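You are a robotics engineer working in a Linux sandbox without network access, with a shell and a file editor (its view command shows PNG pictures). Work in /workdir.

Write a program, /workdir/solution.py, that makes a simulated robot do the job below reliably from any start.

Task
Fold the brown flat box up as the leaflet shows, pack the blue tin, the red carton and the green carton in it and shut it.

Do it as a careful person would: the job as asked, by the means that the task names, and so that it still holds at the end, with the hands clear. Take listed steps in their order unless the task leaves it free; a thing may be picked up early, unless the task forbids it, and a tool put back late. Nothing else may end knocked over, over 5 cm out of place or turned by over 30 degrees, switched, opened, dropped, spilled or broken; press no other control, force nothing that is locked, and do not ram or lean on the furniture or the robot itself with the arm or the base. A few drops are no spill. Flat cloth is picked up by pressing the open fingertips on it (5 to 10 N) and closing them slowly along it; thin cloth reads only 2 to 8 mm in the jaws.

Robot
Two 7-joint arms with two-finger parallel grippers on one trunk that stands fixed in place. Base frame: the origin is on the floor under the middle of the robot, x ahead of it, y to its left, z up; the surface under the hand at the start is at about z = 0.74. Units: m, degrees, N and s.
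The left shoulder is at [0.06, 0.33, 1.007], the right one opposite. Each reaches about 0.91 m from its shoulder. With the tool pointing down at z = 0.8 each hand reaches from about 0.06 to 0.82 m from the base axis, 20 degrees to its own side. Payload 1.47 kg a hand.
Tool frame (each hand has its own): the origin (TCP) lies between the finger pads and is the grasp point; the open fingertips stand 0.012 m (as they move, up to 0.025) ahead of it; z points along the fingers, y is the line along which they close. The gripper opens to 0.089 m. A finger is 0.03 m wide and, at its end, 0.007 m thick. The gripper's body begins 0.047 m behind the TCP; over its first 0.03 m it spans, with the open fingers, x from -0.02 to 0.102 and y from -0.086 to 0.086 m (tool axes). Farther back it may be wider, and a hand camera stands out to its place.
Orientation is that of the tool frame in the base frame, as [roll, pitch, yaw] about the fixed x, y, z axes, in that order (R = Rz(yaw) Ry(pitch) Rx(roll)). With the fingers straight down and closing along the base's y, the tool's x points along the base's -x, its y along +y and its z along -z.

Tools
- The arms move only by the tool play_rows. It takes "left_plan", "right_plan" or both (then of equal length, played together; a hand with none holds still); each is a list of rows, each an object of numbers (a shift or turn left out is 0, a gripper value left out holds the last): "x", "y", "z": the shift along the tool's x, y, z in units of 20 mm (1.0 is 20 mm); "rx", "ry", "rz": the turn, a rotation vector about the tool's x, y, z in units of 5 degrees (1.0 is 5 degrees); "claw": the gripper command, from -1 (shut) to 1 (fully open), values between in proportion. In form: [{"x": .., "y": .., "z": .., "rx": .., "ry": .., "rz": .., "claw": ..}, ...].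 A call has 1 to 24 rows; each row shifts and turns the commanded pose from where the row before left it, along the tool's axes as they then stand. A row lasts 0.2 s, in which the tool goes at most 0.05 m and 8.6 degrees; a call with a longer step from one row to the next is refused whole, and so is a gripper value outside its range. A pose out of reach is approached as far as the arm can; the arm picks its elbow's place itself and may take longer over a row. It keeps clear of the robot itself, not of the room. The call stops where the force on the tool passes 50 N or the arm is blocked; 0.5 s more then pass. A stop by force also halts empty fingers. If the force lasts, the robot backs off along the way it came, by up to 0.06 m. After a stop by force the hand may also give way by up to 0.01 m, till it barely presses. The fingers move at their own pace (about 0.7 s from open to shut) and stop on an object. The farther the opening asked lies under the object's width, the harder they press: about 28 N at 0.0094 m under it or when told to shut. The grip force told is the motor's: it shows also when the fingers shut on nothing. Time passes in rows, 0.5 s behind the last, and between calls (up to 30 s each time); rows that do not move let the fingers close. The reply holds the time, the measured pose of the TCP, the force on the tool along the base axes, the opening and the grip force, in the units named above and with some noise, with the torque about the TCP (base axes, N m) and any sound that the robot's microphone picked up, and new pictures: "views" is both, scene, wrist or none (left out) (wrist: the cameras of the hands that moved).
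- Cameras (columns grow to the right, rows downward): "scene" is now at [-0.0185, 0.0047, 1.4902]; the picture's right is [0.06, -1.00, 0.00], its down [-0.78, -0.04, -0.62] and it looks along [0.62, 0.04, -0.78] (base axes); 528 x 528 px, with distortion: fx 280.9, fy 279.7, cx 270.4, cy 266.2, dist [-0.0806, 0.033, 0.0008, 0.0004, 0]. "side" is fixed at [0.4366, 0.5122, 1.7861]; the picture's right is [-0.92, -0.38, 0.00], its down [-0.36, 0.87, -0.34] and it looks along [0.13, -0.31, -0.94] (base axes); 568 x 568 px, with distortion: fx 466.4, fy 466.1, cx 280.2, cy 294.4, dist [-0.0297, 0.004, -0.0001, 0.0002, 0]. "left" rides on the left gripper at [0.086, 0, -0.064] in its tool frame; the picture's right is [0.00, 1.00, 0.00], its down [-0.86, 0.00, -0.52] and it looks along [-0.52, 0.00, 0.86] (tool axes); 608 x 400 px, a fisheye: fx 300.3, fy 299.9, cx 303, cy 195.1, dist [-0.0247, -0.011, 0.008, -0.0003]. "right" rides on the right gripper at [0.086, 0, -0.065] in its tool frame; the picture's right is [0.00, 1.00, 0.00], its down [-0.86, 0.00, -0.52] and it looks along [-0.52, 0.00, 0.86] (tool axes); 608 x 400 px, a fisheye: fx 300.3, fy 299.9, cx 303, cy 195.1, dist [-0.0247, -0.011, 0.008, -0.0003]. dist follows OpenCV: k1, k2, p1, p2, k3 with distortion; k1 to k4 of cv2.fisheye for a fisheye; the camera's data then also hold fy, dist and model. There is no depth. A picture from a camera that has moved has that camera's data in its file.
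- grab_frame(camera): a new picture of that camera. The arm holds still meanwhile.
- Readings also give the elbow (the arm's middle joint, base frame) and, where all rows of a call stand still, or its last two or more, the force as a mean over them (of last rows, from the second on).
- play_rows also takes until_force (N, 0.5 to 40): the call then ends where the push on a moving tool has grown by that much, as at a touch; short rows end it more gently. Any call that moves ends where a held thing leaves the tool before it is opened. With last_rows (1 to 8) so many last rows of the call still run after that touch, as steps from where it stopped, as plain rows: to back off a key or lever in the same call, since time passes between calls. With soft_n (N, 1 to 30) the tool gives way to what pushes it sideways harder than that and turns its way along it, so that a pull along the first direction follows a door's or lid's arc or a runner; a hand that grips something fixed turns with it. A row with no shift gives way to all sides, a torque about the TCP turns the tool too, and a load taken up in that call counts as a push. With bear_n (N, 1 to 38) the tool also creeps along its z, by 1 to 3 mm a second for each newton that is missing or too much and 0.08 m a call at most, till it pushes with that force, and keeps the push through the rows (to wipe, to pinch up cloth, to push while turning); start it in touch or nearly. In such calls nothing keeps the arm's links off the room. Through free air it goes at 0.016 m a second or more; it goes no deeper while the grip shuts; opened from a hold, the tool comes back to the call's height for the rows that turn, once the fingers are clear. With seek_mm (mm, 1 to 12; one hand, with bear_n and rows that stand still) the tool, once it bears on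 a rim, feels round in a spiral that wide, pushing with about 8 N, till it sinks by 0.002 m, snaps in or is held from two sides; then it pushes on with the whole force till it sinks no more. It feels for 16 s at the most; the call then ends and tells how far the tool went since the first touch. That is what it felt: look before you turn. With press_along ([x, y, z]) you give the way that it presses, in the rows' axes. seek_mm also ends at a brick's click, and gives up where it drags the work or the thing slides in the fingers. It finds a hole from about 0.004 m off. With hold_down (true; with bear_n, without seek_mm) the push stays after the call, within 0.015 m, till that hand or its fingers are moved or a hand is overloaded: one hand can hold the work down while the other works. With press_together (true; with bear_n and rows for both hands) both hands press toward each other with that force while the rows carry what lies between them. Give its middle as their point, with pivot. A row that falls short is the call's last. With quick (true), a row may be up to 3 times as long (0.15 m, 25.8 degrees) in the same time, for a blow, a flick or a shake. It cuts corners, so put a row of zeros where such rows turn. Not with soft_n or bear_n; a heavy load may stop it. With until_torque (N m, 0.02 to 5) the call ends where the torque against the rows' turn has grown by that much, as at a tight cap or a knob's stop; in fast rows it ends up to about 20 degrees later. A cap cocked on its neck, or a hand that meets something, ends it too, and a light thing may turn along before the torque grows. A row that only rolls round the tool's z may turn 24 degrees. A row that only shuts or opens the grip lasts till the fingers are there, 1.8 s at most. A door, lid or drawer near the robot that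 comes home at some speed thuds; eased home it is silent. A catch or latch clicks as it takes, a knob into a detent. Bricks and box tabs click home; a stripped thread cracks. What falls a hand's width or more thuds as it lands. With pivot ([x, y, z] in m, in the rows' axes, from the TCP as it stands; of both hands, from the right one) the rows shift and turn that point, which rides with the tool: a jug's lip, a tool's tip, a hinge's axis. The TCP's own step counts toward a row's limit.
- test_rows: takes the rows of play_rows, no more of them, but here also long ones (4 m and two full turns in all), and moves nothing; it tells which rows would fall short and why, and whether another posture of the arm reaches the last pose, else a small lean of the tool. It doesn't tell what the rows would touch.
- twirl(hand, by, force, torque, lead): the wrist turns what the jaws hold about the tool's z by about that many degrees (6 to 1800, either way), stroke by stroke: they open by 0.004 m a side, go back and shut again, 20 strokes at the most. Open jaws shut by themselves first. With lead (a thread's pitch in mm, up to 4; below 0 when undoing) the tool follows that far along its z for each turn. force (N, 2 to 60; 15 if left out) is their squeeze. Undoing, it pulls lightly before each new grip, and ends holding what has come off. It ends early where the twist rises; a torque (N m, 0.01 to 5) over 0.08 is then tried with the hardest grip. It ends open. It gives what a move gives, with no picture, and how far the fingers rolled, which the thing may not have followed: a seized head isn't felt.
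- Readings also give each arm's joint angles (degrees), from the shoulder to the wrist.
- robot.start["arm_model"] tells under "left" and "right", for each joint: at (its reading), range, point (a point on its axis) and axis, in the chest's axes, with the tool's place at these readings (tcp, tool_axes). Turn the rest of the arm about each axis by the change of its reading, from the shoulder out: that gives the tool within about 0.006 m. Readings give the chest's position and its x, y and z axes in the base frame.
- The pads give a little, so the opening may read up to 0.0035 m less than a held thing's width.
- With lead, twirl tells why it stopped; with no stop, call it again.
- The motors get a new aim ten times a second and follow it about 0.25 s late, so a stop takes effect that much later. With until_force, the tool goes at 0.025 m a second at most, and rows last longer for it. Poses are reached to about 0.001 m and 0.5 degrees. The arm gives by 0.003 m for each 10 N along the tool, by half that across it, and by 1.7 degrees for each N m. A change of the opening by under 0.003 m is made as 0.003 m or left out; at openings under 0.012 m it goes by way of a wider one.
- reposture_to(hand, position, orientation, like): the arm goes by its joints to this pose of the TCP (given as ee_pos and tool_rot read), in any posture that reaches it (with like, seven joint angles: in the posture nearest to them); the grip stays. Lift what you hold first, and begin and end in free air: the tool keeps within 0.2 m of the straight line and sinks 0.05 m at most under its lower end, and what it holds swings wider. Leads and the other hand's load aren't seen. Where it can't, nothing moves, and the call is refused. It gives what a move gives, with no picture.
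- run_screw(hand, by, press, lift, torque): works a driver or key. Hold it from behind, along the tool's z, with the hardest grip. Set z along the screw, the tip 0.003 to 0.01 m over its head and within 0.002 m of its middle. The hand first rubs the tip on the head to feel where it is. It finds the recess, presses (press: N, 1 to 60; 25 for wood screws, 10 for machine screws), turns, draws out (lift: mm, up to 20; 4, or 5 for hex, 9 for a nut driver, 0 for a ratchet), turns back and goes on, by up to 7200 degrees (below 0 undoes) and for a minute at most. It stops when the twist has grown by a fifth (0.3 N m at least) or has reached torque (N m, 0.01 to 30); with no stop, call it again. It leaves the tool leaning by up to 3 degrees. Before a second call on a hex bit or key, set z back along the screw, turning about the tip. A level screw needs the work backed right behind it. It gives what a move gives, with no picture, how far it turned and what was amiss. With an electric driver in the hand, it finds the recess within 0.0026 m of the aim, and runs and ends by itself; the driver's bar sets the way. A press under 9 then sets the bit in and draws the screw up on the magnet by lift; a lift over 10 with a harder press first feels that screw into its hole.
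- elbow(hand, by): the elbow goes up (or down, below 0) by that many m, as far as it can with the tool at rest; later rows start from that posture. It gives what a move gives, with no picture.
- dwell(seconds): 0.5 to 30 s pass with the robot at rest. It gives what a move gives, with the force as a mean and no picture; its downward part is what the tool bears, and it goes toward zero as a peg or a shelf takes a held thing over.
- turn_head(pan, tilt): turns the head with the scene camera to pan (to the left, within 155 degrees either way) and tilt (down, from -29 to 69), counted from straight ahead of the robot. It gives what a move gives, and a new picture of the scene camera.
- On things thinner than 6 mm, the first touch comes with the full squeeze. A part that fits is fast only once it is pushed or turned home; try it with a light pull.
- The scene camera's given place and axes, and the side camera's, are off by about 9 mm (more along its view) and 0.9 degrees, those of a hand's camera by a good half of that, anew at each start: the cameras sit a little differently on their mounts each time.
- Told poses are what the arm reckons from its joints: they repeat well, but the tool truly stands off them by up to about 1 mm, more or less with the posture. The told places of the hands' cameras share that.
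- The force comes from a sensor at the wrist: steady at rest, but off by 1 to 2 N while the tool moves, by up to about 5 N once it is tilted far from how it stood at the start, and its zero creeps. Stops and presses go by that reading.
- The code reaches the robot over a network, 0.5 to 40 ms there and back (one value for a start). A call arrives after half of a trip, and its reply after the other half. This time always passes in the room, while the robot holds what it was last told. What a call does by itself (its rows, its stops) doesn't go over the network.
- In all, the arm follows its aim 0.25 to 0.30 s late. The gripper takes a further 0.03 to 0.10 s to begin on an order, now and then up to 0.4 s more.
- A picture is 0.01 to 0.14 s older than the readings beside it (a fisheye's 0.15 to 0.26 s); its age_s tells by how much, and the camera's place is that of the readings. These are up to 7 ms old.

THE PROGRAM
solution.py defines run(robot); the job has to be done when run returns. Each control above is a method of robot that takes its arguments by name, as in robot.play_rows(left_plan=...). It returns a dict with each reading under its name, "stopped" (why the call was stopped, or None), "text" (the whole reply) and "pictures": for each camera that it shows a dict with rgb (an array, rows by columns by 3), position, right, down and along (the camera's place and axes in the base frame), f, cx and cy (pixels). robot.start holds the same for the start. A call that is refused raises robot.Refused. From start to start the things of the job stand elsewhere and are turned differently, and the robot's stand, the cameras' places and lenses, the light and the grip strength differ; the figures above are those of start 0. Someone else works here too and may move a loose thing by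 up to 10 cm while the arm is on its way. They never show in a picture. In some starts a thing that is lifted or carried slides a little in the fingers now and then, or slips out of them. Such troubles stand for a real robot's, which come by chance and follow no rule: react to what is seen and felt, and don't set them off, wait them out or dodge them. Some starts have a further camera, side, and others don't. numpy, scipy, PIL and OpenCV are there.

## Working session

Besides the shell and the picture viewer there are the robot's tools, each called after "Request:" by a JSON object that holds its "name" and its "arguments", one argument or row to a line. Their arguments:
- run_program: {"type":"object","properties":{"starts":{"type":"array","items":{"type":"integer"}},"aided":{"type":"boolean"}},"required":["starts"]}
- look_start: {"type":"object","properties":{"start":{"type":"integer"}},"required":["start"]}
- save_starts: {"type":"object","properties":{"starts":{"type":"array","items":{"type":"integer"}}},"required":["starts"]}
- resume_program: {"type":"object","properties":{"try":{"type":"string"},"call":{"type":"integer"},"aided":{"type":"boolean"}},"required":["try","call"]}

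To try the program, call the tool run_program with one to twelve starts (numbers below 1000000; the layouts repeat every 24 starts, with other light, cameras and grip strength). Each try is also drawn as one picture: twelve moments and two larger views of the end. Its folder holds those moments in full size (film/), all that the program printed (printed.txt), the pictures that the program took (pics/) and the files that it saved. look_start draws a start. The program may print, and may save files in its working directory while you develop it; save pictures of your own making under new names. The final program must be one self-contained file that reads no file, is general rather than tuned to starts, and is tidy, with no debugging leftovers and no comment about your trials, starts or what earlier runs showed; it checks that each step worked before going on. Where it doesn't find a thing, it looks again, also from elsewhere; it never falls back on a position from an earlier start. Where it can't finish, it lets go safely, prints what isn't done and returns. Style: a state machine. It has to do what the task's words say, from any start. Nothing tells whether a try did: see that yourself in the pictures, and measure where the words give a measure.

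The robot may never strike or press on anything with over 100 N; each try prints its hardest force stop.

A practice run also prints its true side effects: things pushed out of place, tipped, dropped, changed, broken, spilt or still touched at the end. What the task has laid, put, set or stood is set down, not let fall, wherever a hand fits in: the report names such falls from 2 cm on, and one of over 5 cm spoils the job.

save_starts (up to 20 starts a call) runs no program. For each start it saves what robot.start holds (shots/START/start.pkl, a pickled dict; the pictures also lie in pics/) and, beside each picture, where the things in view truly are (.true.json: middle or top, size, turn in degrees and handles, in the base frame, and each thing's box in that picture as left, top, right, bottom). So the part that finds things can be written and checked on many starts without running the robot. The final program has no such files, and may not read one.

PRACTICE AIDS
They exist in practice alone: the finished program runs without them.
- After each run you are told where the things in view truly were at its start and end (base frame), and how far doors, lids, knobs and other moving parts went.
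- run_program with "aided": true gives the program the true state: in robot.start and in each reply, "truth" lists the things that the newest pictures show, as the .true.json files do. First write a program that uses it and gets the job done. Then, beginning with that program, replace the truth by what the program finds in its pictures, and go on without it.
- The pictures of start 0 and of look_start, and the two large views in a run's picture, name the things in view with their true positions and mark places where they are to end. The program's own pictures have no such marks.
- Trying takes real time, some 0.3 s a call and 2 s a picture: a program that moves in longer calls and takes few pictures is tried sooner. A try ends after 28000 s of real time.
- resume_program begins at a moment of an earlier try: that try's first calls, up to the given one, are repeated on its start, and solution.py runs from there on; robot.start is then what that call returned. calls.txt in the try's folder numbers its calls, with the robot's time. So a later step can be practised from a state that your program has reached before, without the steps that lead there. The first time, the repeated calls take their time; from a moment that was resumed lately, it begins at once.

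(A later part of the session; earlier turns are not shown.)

Request:
{"name": "run_program", "arguments": {
  "starts": [14,0,6,16],
  "aided": true
}}

```text
start 14: the program ran to its end; ended at 757 s after 370 calls; force stops 0; side effects: none; picture: runs/045_start14/film.png
truly, at the start (base frame, m): brown flat box middle [0.398, 0.168, 0.741], turned 14.0 degrees; blue tin middle [0.252, -0.161, 0.755], turned -98.0 degrees; brown flat box inside top [0.398, 0.169, 0.743], turned 14.0 degrees; red carton middle [0.335, -0.175, 0.756], turned -103.0 degrees; green carton middle [0.412, -0.189, 0.755], turned -103.0 degrees; brown flat box right side middle [0.52, 0.197, 0.741], turned to 0.0 degrees (shut 90.0, open 0.0); box leaflet middle [0.707, 0.157, 0.873], turned -106.0 degrees; brown flat box right front ear middle [0.546, 0.093, 0.741], turned to -0.0 degrees (shut 90.0, open 0.0); brown flat box right back ear middle [0.495, 0.299, 0.741], turned to 0.0 degrees (shut 90.0, open 0.0); brown flat box front wall middle [0.423, 0.065, 0.741], turned to -0.0 degrees (shut 90.0, open 0.0); brown flat box wall top middle [0.43, 0.038, 0.741], turned to -0.0 degrees (shut 90.0, open 0.0); brown flat box back wall middle [0.373, 0.27, 0.741], turned to -0.0 degrees (shut 90.0, open 0.0); brown flat box inner wall middle [0.436, 0.012, 0.741], turned to 0.0 degrees (shut 90.0, open 0.0); goods board middle [0.329, -0.174, 0.743], turned -100.0 degrees; brown flat box right lid wing middle [0.461, 0.398, 0.741], turned to 0.0 degrees (shut 90.0, open 0.0); brown flat box left side middle [0.276, 0.138, 0.741], turned to 0.0 degrees (shut 90.0, open 0.0)
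truly, at the end (base frame, m): brown flat box middle [0.407, 0.093, 0.741], turned -10.0 degrees; blue tin middle [0.417, 0.133, 0.752], turned 170.0 degrees; brown flat box inside top [0.407, 0.095, 0.743], turned -10.0 degrees; red carton middle [0.369, 0.068, 0.753], turned 170.0 degrees; green carton middle [0.457, 0.052, 0.752], turned 170.0 degrees; brown flat box left back ear middle [0.347, 0.183, 0.766], turned to 90.2 degrees (shut 90.0, open 0.0); brown flat box back wall middle [0.421, 0.175, 0.766], turned to 87.5 degrees (shut 90.0, open 0.0); thumb nut middle [0.495, -0.392, 0.748], turned 90.0 degrees; goods board middle [0.329, -0.174, 0.743], turned -100.0 degrees; brown flat box lid middle [0.408, 0.1, 0.789], turned to 93.1 degrees (shut 90.0, open 0.0); brown flat box left lid wing middle [0.313, 0.113, 0.77], turned to 93.6 degrees (shut 90.0, open 0.0); brown flat box left side middle [0.307, 0.11, 0.766], turned to 89.5 degrees (shut 90.0, open 0.0); bearing cap middle [0.515, -0.439, 0.746], turned -90.0 degrees; brown flat box right back ear middle [0.494, 0.157, 0.766], turned to 90.3 degrees (shut 90.0, open 0.0); thumb nut middle [0.553, -0.392, 0.748], turned 90.0 degrees; double bearing middle [0.515, -0.487, 0.75], turned -90.0 degrees
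truly, parts that move: brown flat box right side turns from 90 (shut) to 0 (open) degrees: 0 at the start, 0 to 134.3 on the way, 89.6 at the end; brown flat box right front ear turns from 90 (shut) to 0 (open) degrees: -0 at the start, -0.3 to 138.4 on the way, 89.6 at the end; brown flat box right back ear turns from 90 (shut) to 0 (open) degrees: 0 at the start, -0.3 to 161.5 on the way, 90.3 at the end; brown flat box front wall turns from 90 (shut) to 0 (open) degrees: -0 at the start, -0 to 90.7 on the way, 89.5 at the end; brown flat box wall top turns from 90 (shut) to 0 (open) degrees: -0 at the start, -0 to 81.7 on the way, 80.9 at the end; brown flat box back wall turns from 90 (shut) to 0 (open) degrees: -0 at the start, -0.7 to 90.6 on the way, 87.5 at the end; brown flat box inner wall turns from 90 (shut) to 0 (open) degrees: 0 at the start, -3.3 to 123.9 on the way, 98.1 at the end; brown flat box right lid wing turns from 90 (shut) to 0 (open) degrees: 0 at the start, -0.2 to 154.8 on the way, 90.3 at the end
Trouble in 'shut the lid': the flap doesn't go in

start 0: the program ran to its end; ended at 684 s after 327 calls; force stops 0; side effects: none; picture: runs/045_start0/film.png
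truly, at the start (base frame, m): brown flat box middle [0.608, 0.269, 0.741], turned 26.0 degrees; blue tin middle [0.591, -0.067, 0.755], turned 179.0 degrees; brown flat box inside top [0.607, 0.271, 0.743], turned 26.0 degrees; red carton middle [0.587, -0.15, 0.756], turned 174.0 degrees; green carton middle [0.583, -0.228, 0.755], turned 174.0 degrees; brown flat box left back ear middle [0.449, 0.309, 0.741], turned to 0.0 degrees (shut 90.0, open 0.0); goods board middle [0.587, -0.144, 0.743], turned 177.0 degrees; brown flat box left side middle [0.495, 0.214, 0.741], turned to 0.0 degrees (shut 90.0, open 0.0); brown flat box left lid wing middle [0.412, 0.407, 0.741], turned to 0.0 degrees (shut 90.0, open 0.0); brown flat box back wall middle [0.561, 0.364, 0.741], turned to -0.0 degrees (shut 90.0, open 0.0); brown flat box lid middle [0.517, 0.455, 0.741], turned to -0.0 degrees (shut 90.0, open 0.0); brown flat box left front ear middle [0.542, 0.118, 0.741], turned to -0.0 degrees (shut 90.0, open 0.0); brown flat box lid flap middle [0.475, 0.541, 0.741], turned to 0.0 degrees (shut 90.0, open 0.0); brown flat box front wall middle [0.654, 0.174, 0.741], turned to -0.0 degrees (shut 90.0, open 0.0); brown flat box right back ear middle [0.674, 0.419, 0.741], turned to 0.0 degrees (shut 90.0, open 0.0); brown flat box wall top middle [0.666, 0.149, 0.741], turned to -0.0 degrees (shut 90.0, open 0.0)
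truly, at the end (base frame, m): brown flat box middle [0.549, 0.107, 0.741], turned 0.0 degrees; blue tin middle [0.553, 0.149, 0.752], turned 180.0 degrees; brown flat box inside top [0.549, 0.109, 0.743], turned 0.0 degrees; red carton middle [0.515, 0.075, 0.753], turned -180.0 degrees; green carton middle [0.605, 0.076, 0.752], turned 180.0 degrees; brown flat box left back ear middle [0.474, 0.185, 0.766], turned to 89.6 degrees (shut 90.0, open 0.0); brown flat box left lid wing middle [0.453, 0.111, 0.77], turned to 93.1 degrees (shut 90.0, open 0.0); brown flat box left side middle [0.448, 0.107, 0.766], turned to 89.5 degrees (shut 90.0, open 0.0); brown flat box back wall middle [0.549, 0.19, 0.766], turned to 87.5 degrees (shut 90.0, open 0.0)
truly, parts that move: brown flat box left back ear turns from 90 (shut) to 0 (open) degrees: 0 at the start, -0.3 to 156.1 on the way, 89.6 at the end; brown flat box left side turns from 90 (shut) to 0 (open) degrees: 0 at the start, 0 to 134.3 on the way, 89.5 at the end; brown flat box left lid wing turns from 90 (shut) to 0 (open) degrees: 0 at the start, -0.4 to 159.3 on the way, 93.1 at the end; brown flat box back wall turns from 90 (shut) to 0 (open) degrees: -0 at the start, -0.7 to 90.6 on the way, 87.5 at the end; brown flat box lid turns from 90 (shut) to 0 (open) degrees: -0 at the start, -0.3 to 93 on the way, 93 at the end; brown flat box left front ear turns from 90 (shut) to 0 (open) degrees: -0 at the start, -0.3 to 139.9 on the way, 89.6 at the end; brown flat box lid flap turns from 90 (shut) to 0 (open) degrees: 0 at the start, -8.9 to 120.8 on the way, 86.7 at the end; brown flat box front wall turns from 90 (shut) to 0 (open) degrees: -0 at the start, -0 to 92.1 on the way, 89.4 at the end

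start 6: the program ran to its end; ended at 309 s after 215 calls; force stops 0; side effects: none; picture: runs/045_start6/film.png
truly, at the start (base frame, m): brown flat box middle [0.378, 0.166, 0.741], turned -34.0 degrees; blue tin middle [0.255, -0.134, 0.755], turned -89.0 degrees; brown flat box inside top [0.379, 0.168, 0.743], turned -34.0 degrees; red carton middle [0.339, -0.135, 0.756], turned -94.0 degrees; green carton middle [0.417, -0.135, 0.755], turned -94.0 degrees; goods board middle [0.333, -0.135, 0.743], turned -91.0 degrees; brown flat box back wall middle [0.437, 0.254, 0.741], turned to -0.0 degrees (shut 90.0, open 0.0); brown flat box right side middle [0.483, 0.096, 0.741], turned to 0.0 degrees (shut 90.0, open 0.0); brown flat box right back ear middle [0.541, 0.184, 0.741], turned to 0.0 degrees (shut 90.0, open 0.0); brown flat box right front ear middle [0.423, 0.007, 0.741], turned to -0.0 degrees (shut 90.0, open 0.0); yellow towel middle [0.609, -0.218, 0.741], its own corners [[0.742, -0.355, 0.742], [0.746, -0.094, 0.741], [0.483, -0.087, 0.741], [0.48, -0.348, 0.741]], 100% lying open; brown flat box front wall middle [0.319, 0.078, 0.741], turned to -0.0 degrees (shut 90.0, open 0.0); brown flat box wall top middle [0.304, 0.056, 0.741], turned to -0.0 degrees (shut 90.0, open 0.0); thumb nut middle [0.495, -0.392, 0.748], turned 90.0 degrees; brown flat box left side middle [0.274, 0.236, 0.741], turned to 0.0 degrees (shut 90.0, open 0.0); brown flat box lid middle [0.493, 0.338, 0.741], turned to 0.0 degrees (shut 90.0, open 0.0)
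truly, at the end (base frame, m): brown flat box middle [0.379, 0.167, 0.741], turned -34.0 degrees; blue tin middle [0.255, -0.135, 0.755], turned -88.0 degrees; brown flat box inside top [0.38, 0.168, 0.743], turned -34.0 degrees; red carton middle [0.411, 0.167, 0.753], turned 180.0 degrees; green carton middle [0.417, -0.135, 0.755], turned -94.0 degrees; brown flat box left back ear middle [0.333, 0.324, 0.742], turned to 0.0 degrees (shut 90.0, open 0.0); brown flat box left lid wing middle [0.399, 0.405, 0.742], turned to 0.0 degrees (shut 90.0, open 0.0); brown flat box left side middle [0.274, 0.237, 0.742], turned to 0.0 degrees (shut 90.0, open 0.0); brown flat box back wall middle [0.438, 0.255, 0.742], turned to 0.0 degrees (shut 90.0, open 0.0); thumb nut middle [0.495, -0.392, 0.748], turned 90.0 degrees; brown flat box lid middle [0.494, 0.338, 0.742], turned to -0.0 degrees (shut 90.0, open 0.0); bearing cap middle [0.515, -0.439, 0.746], turned -90.0 degrees; goods board middle [0.333, -0.135, 0.743], turned -91.0 degrees; thumb nut middle [0.553, -0.392, 0.748], turned 90.0 degrees; double bearing middle [0.515, -0.487, 0.75], turned -90.0 degrees; brown flat box left front ear middle [0.215, 0.148, 0.742], turned to 0.0 degrees (shut 90.0, open 0.0)
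truly, parts that move: brown flat box back wall turns from 90 (shut) to 0 (open) degrees: -0 at the start, -0 to -0 on the way, 0 at the end; brown flat box right side turns from 90 (shut) to 0 (open) degrees: 0 at the start, 0 to 0 on the way, 0 at the end; brown flat box right back ear turns from 90 (shut) to 0 (open) degrees: 0 at the start, 0 to 0 on the way, 0 at the end; brown flat box right front ear turns from 90 (shut) to 0 (open) degrees: -0 at the start, -0 to -0 on the way, 0 at the end; brown flat box front wall turns from 90 (shut) to 0 (open) degrees: -0 at the start, -0 to -0 on the way, 0 at the end; brown flat box wall top turns from 90 (shut) to 0 (open) degrees: -0 at the start, -0 to -0 on the way, -0 at the end; brown flat box left side turns from 90 (shut) to 0 (open) degrees: 0 at the start, 0 to 0 on the way, 0 at the end; brown flat box lid turns from 90 (shut) to 0 (open) degrees: 0 at the start, 0 to 0 on the way, -0 at the end
Trouble in 'ferry red carton': the fingers don't go down beside the red carton
Trouble in 'ferry red carton': the fingers don't go down beside the red carton
Trouble in 'ferry red carton': the fingers don't go down beside the red carton

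start 16: the program ran to its end; ended at 555 s after 350 calls; force stops 0; side effects: none; picture: runs/045_start16/film.png
truly, at the start (base frame, m): brown flat box middle [0.449, 0.211, 0.741], turned 0.0 degrees; blue tin middle [0.43, -0.228, 0.755], turned -11.0 degrees; brown flat box inside top [0.449, 0.213, 0.743], turned 0.0 degrees; red carton middle [0.449, -0.146, 0.756], turned -16.0 degrees; green carton middle [0.467, -0.07, 0.755], turned -16.0 degrees; goods board middle [0.448, -0.152, 0.743], turned -13.0 degrees; brown flat box left side middle [0.323, 0.211, 0.741], turned to 0.0 degrees (shut 90.0, open 0.0); brown flat box front wall middle [0.449, 0.105, 0.741], turned to -0.0 degrees (shut 90.0, open 0.0); brown flat box back wall middle [0.449, 0.317, 0.741], turned to -0.0 degrees (shut 90.0, open 0.0); brown flat box wall top middle [0.449, 0.078, 0.741], turned to -0.0 degrees (shut 90.0, open 0.0); brown flat box left front ear middle [0.323, 0.104, 0.741], turned to -0.0 degrees (shut 90.0, open 0.0); brown flat box left back ear middle [0.324, 0.316, 0.741], turned to 0.0 degrees (shut 90.0, open 0.0); brown flat box inner wall middle [0.449, 0.051, 0.741], turned to 0.0 degrees (shut 90.0, open 0.0); brown flat box right side middle [0.575, 0.211, 0.741], turned to 0.0 degrees (shut 90.0, open 0.0); brown flat box right front ear middle [0.574, 0.103, 0.741], turned to -0.0 degrees (shut 90.0, open 0.0); brown flat box right back ear middle [0.574, 0.316, 0.741], turned to 0.0 degrees (shut 90.0, open 0.0)
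truly, at the end (base frame, m): brown flat box middle [0.45, 0.212, 0.741], turned 0.0 degrees; blue tin middle [0.425, -0.228, 0.755], turned -11.0 degrees; brown flat box inside top [0.45, 0.213, 0.743], turned 0.0 degrees; red carton middle [0.449, -0.147, 0.756], turned -16.0 degrees; green carton middle [0.465, -0.071, 0.755], turned -16.0 degrees; brown flat box left back ear middle [0.325, 0.317, 0.742], turned to 0.0 degrees (shut 90.0, open 0.0); brown flat box left lid wing middle [0.335, 0.421, 0.741], turned to 0.0 degrees (shut 90.0, open 0.0); brown flat box back wall middle [0.45, 0.317, 0.741], turned to 0.0 degrees (shut 90.0, open 0.0); brown flat box left side middle [0.324, 0.212, 0.742], turned to 0.0 degrees (shut 90.0, open 0.0); brown flat box lid middle [0.45, 0.418, 0.741], turned to -0.0 degrees (shut 90.0, open 0.0); brown flat box lid flap middle [0.45, 0.514, 0.741], turned to 0.0 degrees (shut 90.0, open 0.0); goods board middle [0.448, -0.152, 0.743], turned -13.0 degrees; brown flat box left front ear middle [0.324, 0.104, 0.742], turned to -0.0 degrees (shut 90.0, open 0.0)
truly, parts that move: brown flat box left side turns from 90 (shut) to 0 (open) degrees: 0 at the start, 0 to 0 on the way, 0 at the end; brown flat box front wall turns from 90 (shut) to 0 (open) degrees: -0 at the start, -0 to -0 on the way, 0 at the end; brown flat box back wall turns from 90 (shut) to 0 (open) degrees: -0 at the start, -0 to -0 on the way, 0 at the end; brown flat box wall top turns from 90 (shut) to 0 (open) degrees: -0 at the start, -0 to -0 on the way, -0 at the end; brown flat box left front ear turns from 90 (shut) to 0 (open) degrees: -0 at the start, -0 to -0 on the way, -0 at the end; brown flat box left back ear turns from 90 (shut)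 to 0 (open) degrees: 0 at the start, 0 to 0 on the way, 0 at the end; brown flat box inner wall turns from 90 (shut) to 0 (open) degrees: 0 at the start, 0 to 0 on the way, -0 at the end; brown flat box right side turns from 90 (shut) to 0 (open) degrees: 0 at the start, 0 to 0 on the way, 0 at the end
```

View /workdir/runs/045_start14/film.png

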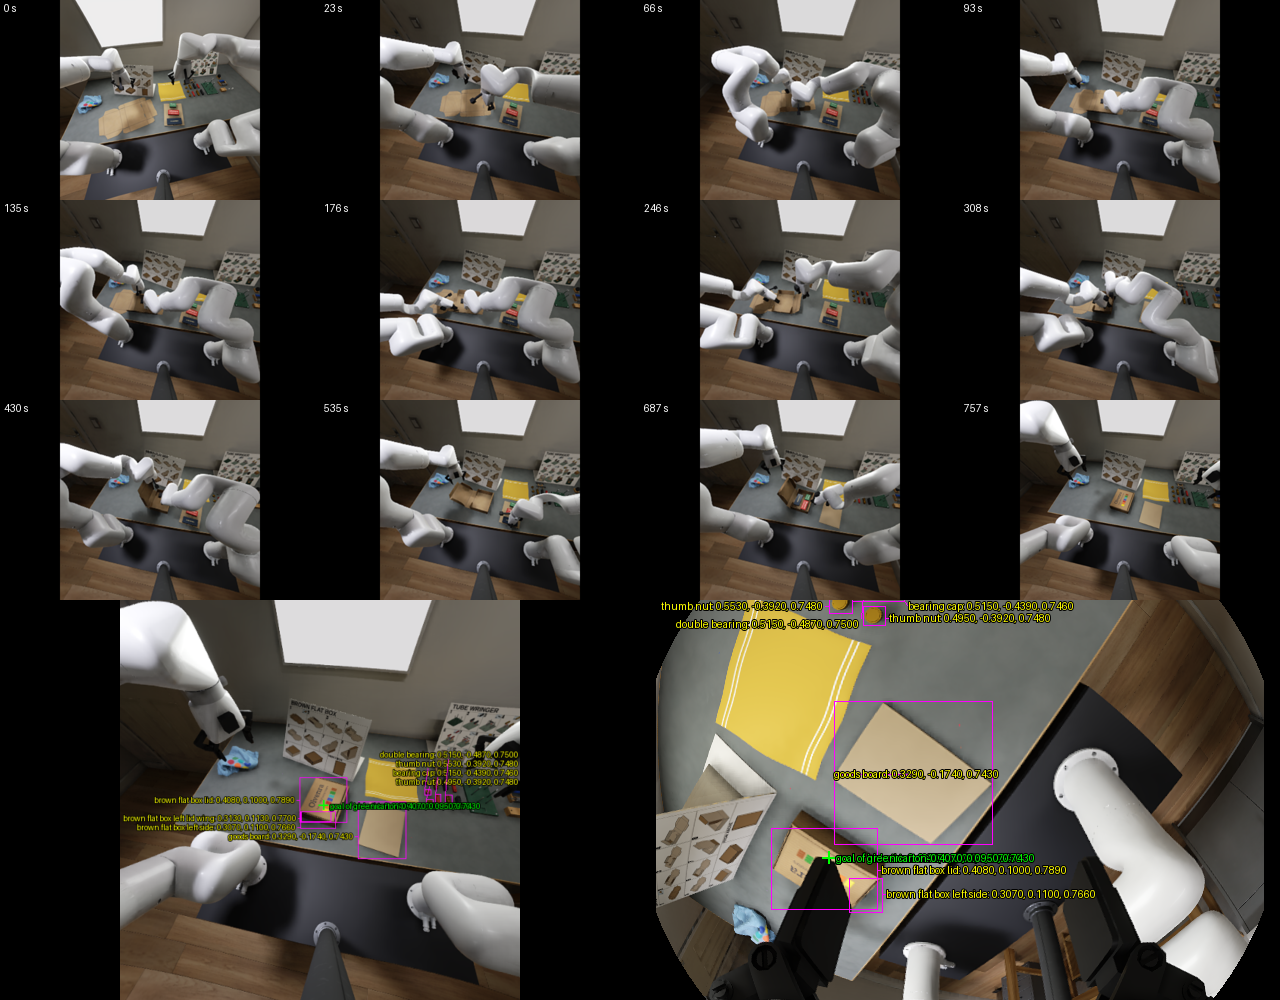

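```bash
cd /workdir; ./LL 045_start14 22 | cut -c1-170; ./LL 045_start0 22 | cut -c1-170
```

```text
## /workdir/runs/045_start14
== 22 shut the lid call 292 try 0 real 1433
293 move/travel t607 R[-0.5 -91.1 81.3] F[0.1 0.4 0. ] |
294 move/travel t608 L[29.8 224.6 173.5] F[0.3 0.1 -0.1] w88.8 |
LOOK 24 195/0.57 x 404>403.2(-0.5) y 95>94.3(-2.6) yaw -9>-8.9(+0.2) BW 11>7.3(+0.5) LID 11>12.8(-1.7)
297 move/hold_rid t610 R[-0.9 -83.4 58. ] F[0. 0.4 -0.2] |
298 feel/hold_rid t612 R[-1.5 -83.3 48.5] F[-0.7 -0.1 0.7] TOUCH |
299 move/hold_rid t613 R[-1.4 -84. 48.3] F[-2.1 -2. 10.2] | box[-0.3 0.4 0.3]
300 move/travel t616 L[0.2 327.1 26.9] F[-1. -0.6 0.6] r[-1.2 -84.3 48.2] F[-2.2 -1.5 10.3] |
301 move/shut t619 L[-0.2 186.5 120.7] F[-0.7 -0.2 0.8] r[-1.1 -84.3 48.1] F[-2. -1.8 10.3] | BW=35 LID=28
302 move/shut t623 L[-0.2 92.4 50.6] F[-0.3 2.5 1.2] r[-0.7 -84.7 47.8] F[-2.5 -2. 9.5] | BW=91 LID=30
303 wait/shut t628 l[-0.1 92.2 50.9] F[-0.7 1.4 0.7] r[-0.6 -84.7 47.8] F[-1.8 -1.9 9.7] |
304 move/shut t630 L[0.2 74.4 66.6] F[0.1 1.9 1.6] r[-0.6 -84.7 47.7] F[-2. -2. 9.5] | LID=43
305 feel/shut t632 L[0.3 56.5 76. ] F[-0.3 1.2 1.5] r[-0.5 -84.8 47.7] F[-1.9 -2.1 9.6] | LID=50
306 feel/shut t633 L[0.2 31.3 83.3] F[-0.5 0.8 1. ] r[-0.5 -84.8 47.6] F[-1.7 -1.9 9.5] | LID=58
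307 feel/shut t635 L[0.1 8.1 86.5] F[-0.7 0.8 1.5] r[-0.4 -84.9 47.6] F[-1.5 -1.9 9.2] | LID=64
308 move/shut t637 l[0.2 10.4 91.3] F[-7. 7.8 12.9] R[-0. -84.8 50.3] F[-3.6 -5.8 13. ] q[171 -18 -128 133 -19 30 157] | LID=60 FL=84
309 feel/shut t638 L[1.7 8.3 92.7] F[-1.5 0.8 4.2] r[0.9 -86.6 51.1] F[-0.9 -2.7 2.9] q[171 -18 -127 134 -18 29 156] TOUCH | FL=79 box[ 2.6 -1.3 -0.2]
!! Trouble in 'shut the lid': the flap doesn't go in
LOOK 25 480/0.60 x 406>406.0(-0.2) y 90>93.9(-0.7) yaw -10>-9.6(-0.2) BW 11>45.0(-0.3) LID 11>23.8(+0.3)
== 22 shut the lid call 331 try 1 real 1611
332 move/travel t679 R[-2. -90.8 81.2] F[-0. 0.2 -0.1] | box[0. 0.7 0.2]
333 move/travel t681 L[30.7 224.4 272. ] F[0.8 0. 0. ] w88.8 |
LOOK 26 159/0.64 x 406>407.0(+0.9) y 94>93.9(-0.8) yaw -10>-9.9(-0.6) BW 45>44.9(-0.4) LID 24>24.1(+0.6)
336 move/hold_rid t683 R[-1.9 -83.5 57.2] F[0. 0. 0.1] |
337 feel/hold_rid t685 R[-2. -83.6 47.7] F[-0.3 -0.1 0.3] TOUCH |
338 move/hold_rid t685 R[-0.4 -84.3 57.4] F[-0. 0.1 -0.2] | box[-0.1 -1.5 0.3]
339 feel/hold_rid t687 R[0.5 -83.7 49.2] F[-0.1 -0.3 0.2] TOUCH |
340 move/hold_rid t688 R[0.7 -83.1 49. ] F[-1.2 -2.1 7. ] |
341 move/travel t691 L[-0. 326.9 27.4] F[-0.6 -0.5 1.2] r[0.7 -83.3 49. ] F[-0.9 -2.8 8.1] |
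342 move/shut t694 L[-0.5 186.4 120.9] F[-0.7 -0.4 1. ] r[0.7 -83.2 49. ] F[-1.3 -2.5 8.1] |
343 move/shut t698 L[0.1 92.1 51.4] F[-0.2 1.6 1.1] r[1.1 -83.3 49.8] F[-1.4 -2.7 9.4] | BW=87 LID=28 box[ 1.1 -3.2 -0.2]
344 wait/shut t704 l[0. 92.4 51.5] F[-0.1 1.4 0.6] r[1.2 -83.2 49.8] F[-1.3 -2.7 9.7] |
345 move/shut t705 L[-0.4 75. 65.3] F[-0.3 1.2 0.8] r[1.2 -83.3 49.8] F[-1.4 -2.7 9.4] | BW=91 LID=39
346 feel/shut t707 L[-0.3 56.5 76. ] F[-0.3 0.9 1.1] r[1.2 -83.3 49.7] F[-1.2 -2.7 9.6] | LID=48
347 feel/shut t709 L[-0.3 31.6 83.9] F[-0.4 0.8 1.3] r[1.3 -83.4 49.7] F[-1.3 -2.7 9.5] | LID=56
348 feel/shut t710 L[-0.4 7.3 86.6] F[0.1 0.5 1.6] r[1.3 -83.4 49.7] F[-0.9 -2.9 9.3] | LID=63
349 move/shut t712 l[-0.3 8.3 87.2] F[-0.8 1.7 4.1] R[1.9 -84.1 49.8] F[-0.6 -5.6 8.6] | FL=95
350 feel/shut t714 L[0.3 -8.2 86.6] F[-0.3 3.4 3.6] r[1.9 -84.1 49.8] F[-0.5 -5. 8.3] | LID=67 FL=102
351 feel/shut t715 L[-0.1 -22.8 84.6] F[-0.4 2.6 3.4] r[1.9 -84. 49.8] F[-0.5 -5. 8.4] | LID=72 FL=106
352 feel/shut t716 L[0. -27.5 78.4] F[-0.3 2.2 3.6] r[1.9 -84. 49.8] F[-0.2 -4.7 8.4] | LID=76 FL=108
353 feel/shut t717 L[0.7 -30.2 74.3] F[-1.9 5.3 8. ] r[1.9 -84.6 49.8] F[-0.6 -6.2 8.9] | LID=79
354 move/shut t718 R[-0.9 -125.5 84.9] F[-0.1 0.3 -0.5] | LID=81 FL=96
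355 move/shut t721 L[-0.4 -37.5 52.5] F[-2. -0.6 7.8] | LID=92 FL=88
356 wait/shut t729 l[-0.2 -37.4 52.4] F[-2.5 0.8 8.4] r[-1. -125.3 84.8] F[-0.4 0.1 -0.2] | BW=-270
357 move/shut t731 L[-0. -36.9 69.6] F[-0.2 -0.3 0.5] | BW=87 FL=87
358 move/travel t733 R[-41.5 -220.3 128.9] F[-0.4 -0.1 -0.3] |
359 move/travel t738 L[-38.7 11.4 128.7] F[0.4 0.1 0.2] | NBE=90
360 move/travel t741 L[-59.7 40.2 150.4] F[0.9 0.5 0.3] |
LOOK 27 99/0.76 x 406>405.7(-1.3) y 96>92.9(+0.0) yaw -10>-9.8(+0.1) BW 88>86.9(-0.6) LID 89>90.6(-2.5)
END {'NS': 90, 'FS': 90, 'FFE': 90, 'FBE': 90, 'FW': 90, 'WT': 81, 'IW': 98, 'BW': 88, 'FWG': 90, 'NBE': 90, 'LID': 93, 'NW': 94, 'FL': 87, 'NFE': 90} real 1821
## /workdir/runs/045_start0
== 22 shut the lid call 290 try 0 real 1389
291 move/travel t611 R[-0.1 -90.2 81.4] F[0.3 1.1 -0.8] |
292 move/travel t612 L[30.4 225. 171.1] F[0. 0.4 -0.5] w88.8 |
LOOK 24 102/0.47 x 548>548.5(-0.3) y 106>105.4(-1.5) yaw 0>0.2(+0.1) BW 8>7.2(-0.3) LID 14>14.7(-0.0)
295 move/hold_rid t614 R[-0.2 -83.1 57.9] F[0.2 0.8 -0.6] |
296 feel/hold_rid t615 R[-0.1 -82.5 49.2] F[0.3 0.5 -0.7] TOUCH |
297 move/hold_rid t616 R[0.3 -83.4 49.1] F[-2.1 -0.9 5.2] |
298 move/travel t619 L[-0.2 326.8 26.1] F[-0.2 -0.2 -0.2] r[0.6 -83.8 48.9] F[-1.8 -1.1 5.1] |
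299 move/shut t622 L[-0.1 186.5 120.6] F[-0.1 0.4 -0.5] r[0.8 -83.9 48.8] F[-1.2 -0.5 4.2] | BW=35 LID=28
300 move/shut t626 L[-0.2 92.3 51.1] F[-0.5 1.9 -0.2] r[1. -83.9 48.7] F[-0.8 -0.6 4.2] | BW=90 LID=30
301 wait/shut t632 l[0.5 92.5 51.7] F[-0.2 1.6 0.2] r[1.1 -84. 48.7] F[-0.9 -0.8 4.4] |
302 move/shut t634 L[-0.1 74.6 66.3] F[0.1 2.5 0.4] r[1.1 -84. 48.7] F[-1. -1.1 4.4] | LID=43
303 feel/shut t635 L[-0.1 56.4 76.2] F[-0.4 1.5 0.6] r[1.1 -84. 48.7] F[-0.8 -0.9 4.3] | LID=50
304 feel/shut t637 L[-0.5 30.9 83.9] F[-0.2 1.5 0.4] r[1.1 -84. 48.7] F[-0.8 -1. 4.1] | LID=58
305 feel/shut t638 L[-0.8 7.6 86.7] F[-0.4 1.1 0.4] r[1.1 -84. 48.7] F[-0.6 -0.9 4.1] | LID=64
306 move/shut t640 l[-0.1 8.7 88.1] F[-1.5 2.6 3.5] R[1.9 -86. 50.2] F[-2.2 -3. 7.5] | FL=89
307 feel/shut t642 L[0.5 -8.4 86.9] F[0. 3. 2.1] r[1.9 -85.9 50.2] F[-1.9 -2.6 7.1] | LID=68 FL=97
308 feel/shut t643 L[0.3 -23.2 84.5] F[0.1 2.6 2.2] r[1.9 -85.8 50.2] F[-1.8 -2.5 7.2] | LID=73 FL=101
309 feel/shut t644 L[-0.5 -28.5 77.8] F[-0.5 1.6 1.9] r[2. -85.8 50.2] F[-2.1 -2.4 7.3] | LID=77
310 feel/shut t645 L[0.3 -32. 73.1] F[-0.9 2.2 2.6] r[2. -86.2 50.2] F[-2. -2.8 7.3] | LID=80
311 move/shut t647 R[-0.6 -125.2 84.9] F[0.2 1. -0.4] | FL=96
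312 move/shut t649 L[-0.2 -37.4 52.9] F[-1.6 -0.1 6. ] | BW=-270 LID=92 FL=88
313 wait/shut t658 l[0. -37.4 52.8] F[-2.1 0.9 6.7] r[-0.6 -124.9 85. ] F[0.1 0.9 -0.5] |
314 move/shut t659 L[0. -37.2 69.9] F[-0. -0.1 -0.1] | BW=87 FL=87
315 move/travel t661 R[-41. -220.6 130.4] F[0.3 0.9 -0.4] |
316 move/travel t666 L[-38.8 12. 128.5] F[0.2 0.1 -0.6] |
317 move/travel t669 L[-60. 39.4 150.7] F[0.3 0.5 -0.5] |
LOOK 25 102/0.66 x 548>548.5(-0.6) y 107>107.0(+0.0) yaw 0>-0.2(-0.2) BW 88>87.1(-0.4) LID 89>91.0(-2.0)
END {'NS': 90, 'NFE': 90, 'NBE': 90, 'FBE': 90, 'FW': 89, 'WT': 82, 'BW': 88, 'LID': 93, 'NW': 93, 'FL': 87, 'FWG': 89, 'FS': 90, 'FFE': 90, 'IW': 97} real 1579
```

```bash
cd /workdir && for s in 16 6; do ./L 045_start$s | grep -E '== 30|REL|STOP|!!|feel/set' | sed -E 's/ +/ /g; s/feel.set_down t[0-9]+ R\[[^ ]+ [^ ]+ ([^]]+)\].*/touch \1/' | awk '/^== 30/{printf "\n"} {printf "%s ", substr($0,1,150)}'; echo; done; ./L 045_start6 | tail -45 | cut -c1-150
```

```text
== 30 ferry blue tin 2.5 10 1 try 0 REL [ 1.6 -0.7 15. ] REL [ 1.2 -0.2 14.2] 27 touch 5.  
== 30 ferry blue tin 2.5 10 0 try 0 REL [-0.8 -0.7 14.4] REL [-0.4 -0.3 14.9] 40 touch 8.5 
== 30 ferry blue tin 8 7 1 try 0 REL [ 0.8 -0.8 20. ] REL [ 0.1 -0.5 18.8] 54 touch 9.6 
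== 30 ferry blue tin 8 7 0 try 0 REL [-1.9 -0.6 19.4] REL [-2. -0.3 20.6] 68 touch 13.8 
== 30 ferry red carton 2.5 10 1 try 0 REL [ 0.4 -0.8 15.9] REL [ 0.3 -0.4 15.6] 81 touch 4.9 
== 30 ferry red carton 2.5 10 0 try 0 REL [-0.4 -0.6 15.1] REL [-0.6 -0.7 16.2] 94 touch 8.6 
== 30 ferry red carton 8 7 1 try 0 REL [-0.9 -0.6 20.9] REL [-0.6 -1. 23.8] 108 touch 13.5 
== 30 ferry red carton 8 7 0 try 0 REL [-0.4 -0.7 21.1] REL [-0.7 -0.1 22.1] 122 touch 14.4 
== 30 ferry green carton 2.5 10 1 try 0 REL [ 0.5 -0.8 16.3] REL [ 1.1 -1. 20.2] 135 touch 8.4 
== 30 ferry green carton 2.5 10 0 try 0 REL [-0.3 -0.8 16.4] REL [-0.7 -0.3 16.6] 148 touch 8.  
== 30 ferry green carton 8 7 1 try 0 REL [ 0.4 -0.9 22.2] REL [ 0.3 -0.8 21.9] 162 touch 10.  
== 30 ferry green carton 8 7 0 try 0 REL [-0.7 -1.3 22.1] REL [-1.2 -0.6 27.4] 176 touch 19.3 
== 30 ferry blue tin 2.5 10 1 try 0 REL [ 2.1 -0.3 14.5] REL [ 1.7 -0.4 13.6] 189 touch 4.  
== 30 ferry blue tin 2.5 10 0 try 0 REL [-1.5 -0.4 14.1] REL [-1.6 -0.8 14.3] 203 touch 8.5 
== 30 ferry blue tin 8 7 1 try 0 REL [ 1.3 -0.9 20.7] REL [ 0.7 -0.5 19.3] 217 touch 10.  
== 30 ferry blue tin 8 7 0 try 0 REL [-0.7 -0.6 19.8] REL [-1. -0. 20.9] 232 touch 13.4 
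== 30 ferry red carton 2.5 10 1 try 0 REL [ 0.7 -1.1 15.9] REL [ 0.6 -0.3 15.6] 245 touch 5.3 
== 30 ferry red carton 2.5 10 0 try 0 REL [-1.5 0. 15. ] REL [-2.2 -0.6 28.1] 258 touch 22.1 
== 30 ferry red carton 8 7 1 try 0 REL [ 0.1 -0.8 21. ] REL [-0.2 -0.5 20.6] 272 touch 10.3 
== 30 ferry red carton 8 7 0 try 0 REL [-1.2 -1. 20.1] REL [-0.6 -0.4 20.5] 286 touch 13.6 
== 30 ferry green carton 2.5 10 1 try 0 REL [ 1.3 -0.9 16.6] REL [ 0.9 -0.2 15.4] 299 touch 4.3 
== 30 ferry green carton 2.5 10 0 try 0 REL [-1.1 -0.2 16.9] REL [-0.4 -1. 16.7] 312 touch 8.1 
== 30 ferry green carton 8 7 1 try 0 REL [ 0.3 -1. 22.9] REL [ 0.6 -0.3 22.1] 326 touch 10.8 
== 30 ferry green carton 8 7 0 try 0 REL [-1.7 -0.2 21.7] REL [-1.1 -0.6 22.4] 340 touch 13.2 

== 30 ferry blue tin 2.5 10 1 try 0 REL [ 0.9 -0.4 15.1] REL [ 1.2 0.2 14.3] 27 touch 5.4 
== 30 ferry blue tin 2.5 10 0 try 0 REL [ 0.9 -0.3 15.6] REL [ 0.3 0.3 14.7] 40 touch 8.6 
== 30 ferry blue tin 8 7 1 try 0 REL [ 0.8 0.3 20.8] REL [ 0.8 -0.1 20.1] 54 touch 11.2 
== 30 ferry blue tin 8 7 0 try 0 REL [ 0.4 0.2 21.2] REL [-0.9 0.1 21.1] 68 touch 14.6 
== 30 ferry red carton 2.5 10 1 try 0 REL [32. -0.1 16.1] REL [32.5 0.5 16.3] 81 touch 6.  
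== 30 ferry red carton 2.5 10 0 try 0 !! Trouble in 'ferry red carton': the fingers don't go down beside the red carton 
== 30 ferry red carton 2.5 10 0 try 1 !! Trouble in 'ferry red carton': the fingers don't go down beside the red carton 
== 30 ferry red carton 2.5 10 0 try 2 !! Trouble in 'ferry red carton': the fingers don't go down beside the red carton 
178 drag_c/pick t259 R[49.9 30.7 54.5] F[0.2 0.2 0.4]   |
179 move/travel t261 R[47.9 31.3 93.5] F[0.3 -0.1 0.2] w62.0   |
180 wait/views t262   |
181 views/see_clos t262 pic right   |
GOODS red carton   [412.1 167.1  -0.1] [ 1.1  0.1 -0.1]
182 move/straddle t263 R[27.6 17.7 72.9] F[0.1 -0.1 0.5] w62.0   |
183 feel/straddle t264 R[27.5 18. 71.9] F[0.3 0.3 1.4] w62.0 TOUCH  |
184 move/travel t266 R[28.1 18. 94.3] F[0.2 0.1 0.1]   |
185 feel/drag_cle t268 R[28.2 17.8 67.3] F[0.1 -0.4 0.8] TOUCH  |
186 drag_c/pick t272 R[49.4 31.4 53.9] F[0.4 0.3 0.1]   |
187 move/travel t273 R[48. 32.3 94.6] F[0.3 0.2 0.4] w62.4   |
188 wait/views t274   |
189 views/see_clos t274 pic right   |
GOODS red carton   [412.1 166.9  -0.1] [ 1.1 -0.1 -0.1]
190 move/travel t275 R[27.5 18. 94.5] F[0.1 0.1 0.3] w62.4   |
191 wait/views t276   |
192 views/see_clos t276 pic right   |
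GOODS red carton   [411.9 167.   -0. ] [ 0.9 -0.  -0. ]
193 move/straddle t277 R[27.3 17.6 72.5] F[-0.2 0.2 -0.5] w62.0   |
194 feel/straddle t278 R[27.7 18.4 71.7] F[0.6 -0.1 0.5] w62.4 TOUCH  |
195 move/travel t280 R[27.8 17.5 95. ] F[0.1 0.2 0.2]   |
196 feel/drag_cle t282 R[27.5 18.1 66.5] F[0.3 0.2 0.7] TOUCH  |
197 drag_c/pick t286 R[49. 31.8 52.9] F[0.2 0. 0.1]   |
198 move/travel t287 R[47.8 31.6 93.7] F[0.3 -0.1 0. ] w62.0   |
199 wait/views t288   |
200 views/see_clos t288 pic right   |
GOODS red carton   [411.8 166.9  -0. ] [ 0.8 -0.1 -0. ]
201 move/travel t289 R[27.3 17.6 93.8] F[0.2 0.2 0.5] w62.0   |
202 wait/views t290   |
203 views/see_clos t290 pic right   |
GOODS red carton   [411.7 167.   -0.1] [ 0.7 -0.  -0.1]
204 move/straddle t291 R[27. 17. 73.] F[0.2 0.1 0. ] w62.0   |
205 feel/straddle t293 R[27. 17.5 68.8] F[0.2 -0.6 0.3] w62.0 TOUCH  |
206 move/travel t294 R[28.1 17.1 94.8] F[0.2 0. 0.5]   |
207 feel/drag_cle t297 R[28.2 17.4 64.6] F[0.4 -0.2 0.6] TOUCH  |
208 drag_c/pick t300 R[48.5 31.6 50.4] F[0.1 -0.1 0.1]   |
!! Trouble in 'ferry red carton': the fingers don't go down beside the red carton
209 move/let_go t301 L[-11.9 151.9 169.9] F[-0.2 0.2 -0.2] w88.8   |
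210 move/let_go t302 L[-12.1 151.9 169.6] F[-0.2 0.2 -0.2] w88.8   |
211 move/let_go t303 R[48.5 30.9 111.1] F[0.2 0.2 0.1]   |
212 move/let_go t304 R[48.7 31.5 168.4] F[0.2 0.1 -0.5]   |
213 togeth/stand_ba t308 L[-138.9 119.5 368.2] F[-0.2 0.1 -0.1] w88.8 R[243.4 -454.7 367. ] F[0.6 -0.3 0.4] w88.8   |
214 stand_/<module> t308   |
215 stand_/<module> t310   |
END {'NS': 0, 'FS': 0, 'FFE': 0, 'FBE': 0, 'FW': 0, 'WT': 0, 'BW': 0, 'LID': 0, 'NFE': 0, 'NBE': 0, 'NW': 0, 'FL': 0, 'IW': 0, 'FWG': 0} real 507
```

```bash
cd /workdir && ./L 045_start6 | awk '/== 30 ferry red carton 2.5 10 1/{f=1} f' | head -36 | cut -c1-170; grep -E '^(7[0-9]|8[0-9]|9[0-5]) ' runs/045_start6/joints.txt | cut -d' ' -f1,10-17 | tail -14; ls runs/045_start6/film; ./L 045_start14 | grep -E '^30[5-9] '; grep -E '^30[6-9] ' runs/045_start14/joints.txt; grep -E '^34[89] ' runs/045_start14/joints.txt
```

```text
== 30 ferry red carton 2.5 10 1 try 0
71 move/travel t118 R[137.6 -270.8 94. ] F[-0.3 0.1 0.2] w61.6   |
72 wait/views t119   |
73 views/see_clos t119 pic right   |
GOODS red carton   [ 340.  -135.8   86.4] [ 1.  -0.8  0.4]
74 move/straddle t120 R[136.6 -274.2 72.7] F[-0.2 0.6 0.6] w61.6   |
75 feel/straddle t125 R[136.1 -274. 6.3] F[-0.9 0. 1.8] w61.6 TOUCH  |
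76 move/straddle t126 R[136.1 -274.3 11. ] F[-0.3 0.6 0. ] w61.6   |
77 move/grip t127 R[136.3 -274.1 8.8] F[-0.3 0.5 0.6] w46.4 g27   |
REL [32.  -0.1 16.1]
78 move/travel t131 R[0.7 0.3 66.1] F[-0.6 0.4 -0.3] w46.4 g27   |
REL [32.5  0.5 16.3]
79 move/travel t132 R[0.4 0.1 65.5] F[-0.5 0.4 -0.3] w46.4 g27   |
80 move/set_down t133 R[0.6 -0.3 41.2] F[-0.4 0.4 -0.3] w46.4 g27   |
81 feel/set_down t136 R[0.4 0.4 6. ] F[-0.3 0.6 0.3] w46.4 g26 TOUCH  |
82 move/grip t137 R[0.4 0.4 6.7] F[-0.4 0.6 0.2] w52.0   |
83 move/set_down t138 R[0.3 -1. 96.3] F[-0.2 0.6 0. ] w52.0   |
== 30 ferry red carton 2.5 10 0 try 0
84 move/travel t139 R[0.8 0.2 93.6] F[-0.6 0.6 0.1] w62.0   |
85 wait/views t140   |
86 views/see_clos t140 pic right   |
GOODS red carton   [411.2 167.1  -0.1] [ 0.2  0.1 -0.1]
87 move/travel t142 l[-1.5 147.4 189.6] F[-0.8 1.4 -4.8] w88.0 R[28.2 19.3 96.9] F[0. -0.7 5. ] w62.0   |
88 wait/views t143 l[-1. 146.9 190.3] F[-0.4 1.4 -4.7] w88.0 r[28.3 19.6 97.2] F[0. -0.7 5.1] w62.0   |
89 views/see_clos t143 pic right   |
GOODS red carton   [412.  167.1  -0.2] [ 1.   0.1 -0.2]
90 move/straddle t144 l[-3. 147.1 182.4] F[1.1 3.2 -16.4] w85.6 R[27.2 24.8 86.3] F[-1.5 -2.4 16.7] w62.0   |
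91 feel/straddle t145 R[26.4 26.1 85.2] F[0.2 -1.8 1.6] w62.0 TOUCH  |
92 move/travel t146 R[28.4 17.8 94.7] F[0.3 -0.9 0.5]   |
93 feel/drag_cle t147 R[28.7 18. 86.4] F[-0.1 -0.3 0.8] TOUCH  |
94 drag_c/pick t151 R[49.7 31.1 80.6] F[-0.3 0.3 0.2]   |
95 move/travel t152 R[48.4 31.9 94.3] F[-0.4 0.4 0.1] w62.4   |
96 wait/views t153   |
97 views/see_clos t153 pic right   |
GOODS red carton   [411.9 166.9  -0.1] [ 0.9 -0.1 -0.1]
98 move/travel t155 R[27.3 17.4 93.7] F[-0. -0.5 0.3] w62.4   |
82 36.6 40.5 24.4 97.7 -21.7 46.3 70.8 0.052
83 35.1 32.4 27.2 94.6 -16.8 57.5 67.7 0.052
84 35.2 32.9 26.9 94.6 -16.9 57.0 67.7 0.062
85 35.2 32.8 26.9 94.6 -16.9 57.0 67.7 0.062
86 35.2 32.8 26.9 94.6 -16.9 57.0 67.7 0.062
87 34.3 35.5 25.8 89.7 -16.9 58.2 65.2 0.062
88 34.2 35.4 25.8 89.9 -16.9 58.0 65.1 0.062
89 34.2 35.4 25.8 89.9 -16.9 58.0 65.1 0.062
90 34.1 35.8 25.6 91.7 -17.5 54.0 65.4 0.062
91 33.9 35.5 25.6 92.7 -17.4 52.5 65.3 0.062
92 34.8 35.5 25.4 89.2 -16.8 59.2 64.9 0.0
93 35.1 36.1 25.0 89.5 -17.2 58.4 65.1 0.0
94 34.8 39.4 24.0 84.8 -17.5 59.9 63.1 0.0
95 35.0 38.8 24.0 84.1 -17.1 61.1 62.9 0.0624
00_0s.png
01_12s.png
02_37s.png
03_58s.png
04_79s.png
05_102s.png
06_132s.png
07_156s.png
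08_185s.png
09_218s.png
10_273s.png
11_309s.png
305 feel/shut t632 L[0.3 56.5 76. ] F[-0.3 1.2 1.5] r[-0.5 -84.8 47.7] F[-1.9 -2.1 9.6]   | LID=50
306 feel/shut t633 L[0.2 31.3 83.3] F[-0.5 0.8 1. ] r[-0.5 -84.8 47.6] F[-1.7 -1.9 9.5]   | LID=58
307 feel/shut t635 L[0.1 8.1 86.5] F[-0.7 0.8 1.5] r[-0.4 -84.9 47.6] F[-1.5 -1.9 9.2]   | LID=64
308 move/shut t637 l[0.2 10.4 91.3] F[-7. 7.8 12.9] R[-0. -84.8 50.3] F[-3.6 -5.8 13. ] q[171 -18 -128 133 -19 30 157]   | LID=60 FL=84
309 feel/shut t638 L[1.7 8.3 92.7] F[-1.5 0.8 4.2] r[0.9 -86.6 51.1] F[-0.9 -2.7 2.9] q[171 -18 -127 134 -18 29 156] TOUCH  | FL=79 box[ 2.6 -1.3 -0.2]
306 49.6 -3.2 -30.3 144.9 37.8 39.6 69.9 0.0 145.1 -31.2 -114.3 150.1 -19.3 -4.5 141.0 0.0
307 51.1 -2.9 -28.1 144.2 38.7 38.6 72.6 0.0 145.1 -31.2 -114.3 150.1 -19.3 -4.5 141.0 0.0
308 50.7 -3.6 -28.5 144.1 38.1 39.4 72.7 0.0 171.3 -18.1 -127.7 133.4 -18.7 29.7 156.6 0.0
309 50.6 -3.8 -27.9 144.1 37.7 39.0 73.9 0.0 170.6 -17.7 -127.3 133.8 -18.4 29.4 156.4 0.0
348 21.9 -2.1 1.1 143.6 40.0 39.4 71.9 0.0 22.2 9.5 21.5 140.8 86.1 17.1 60.7 0.0
349 21.8 -2.3 1.0 143.6 40.0 39.6 71.8 0.0 41.5 11.5 2.8 133.0 8.9 29.0 136.5 0.0
```

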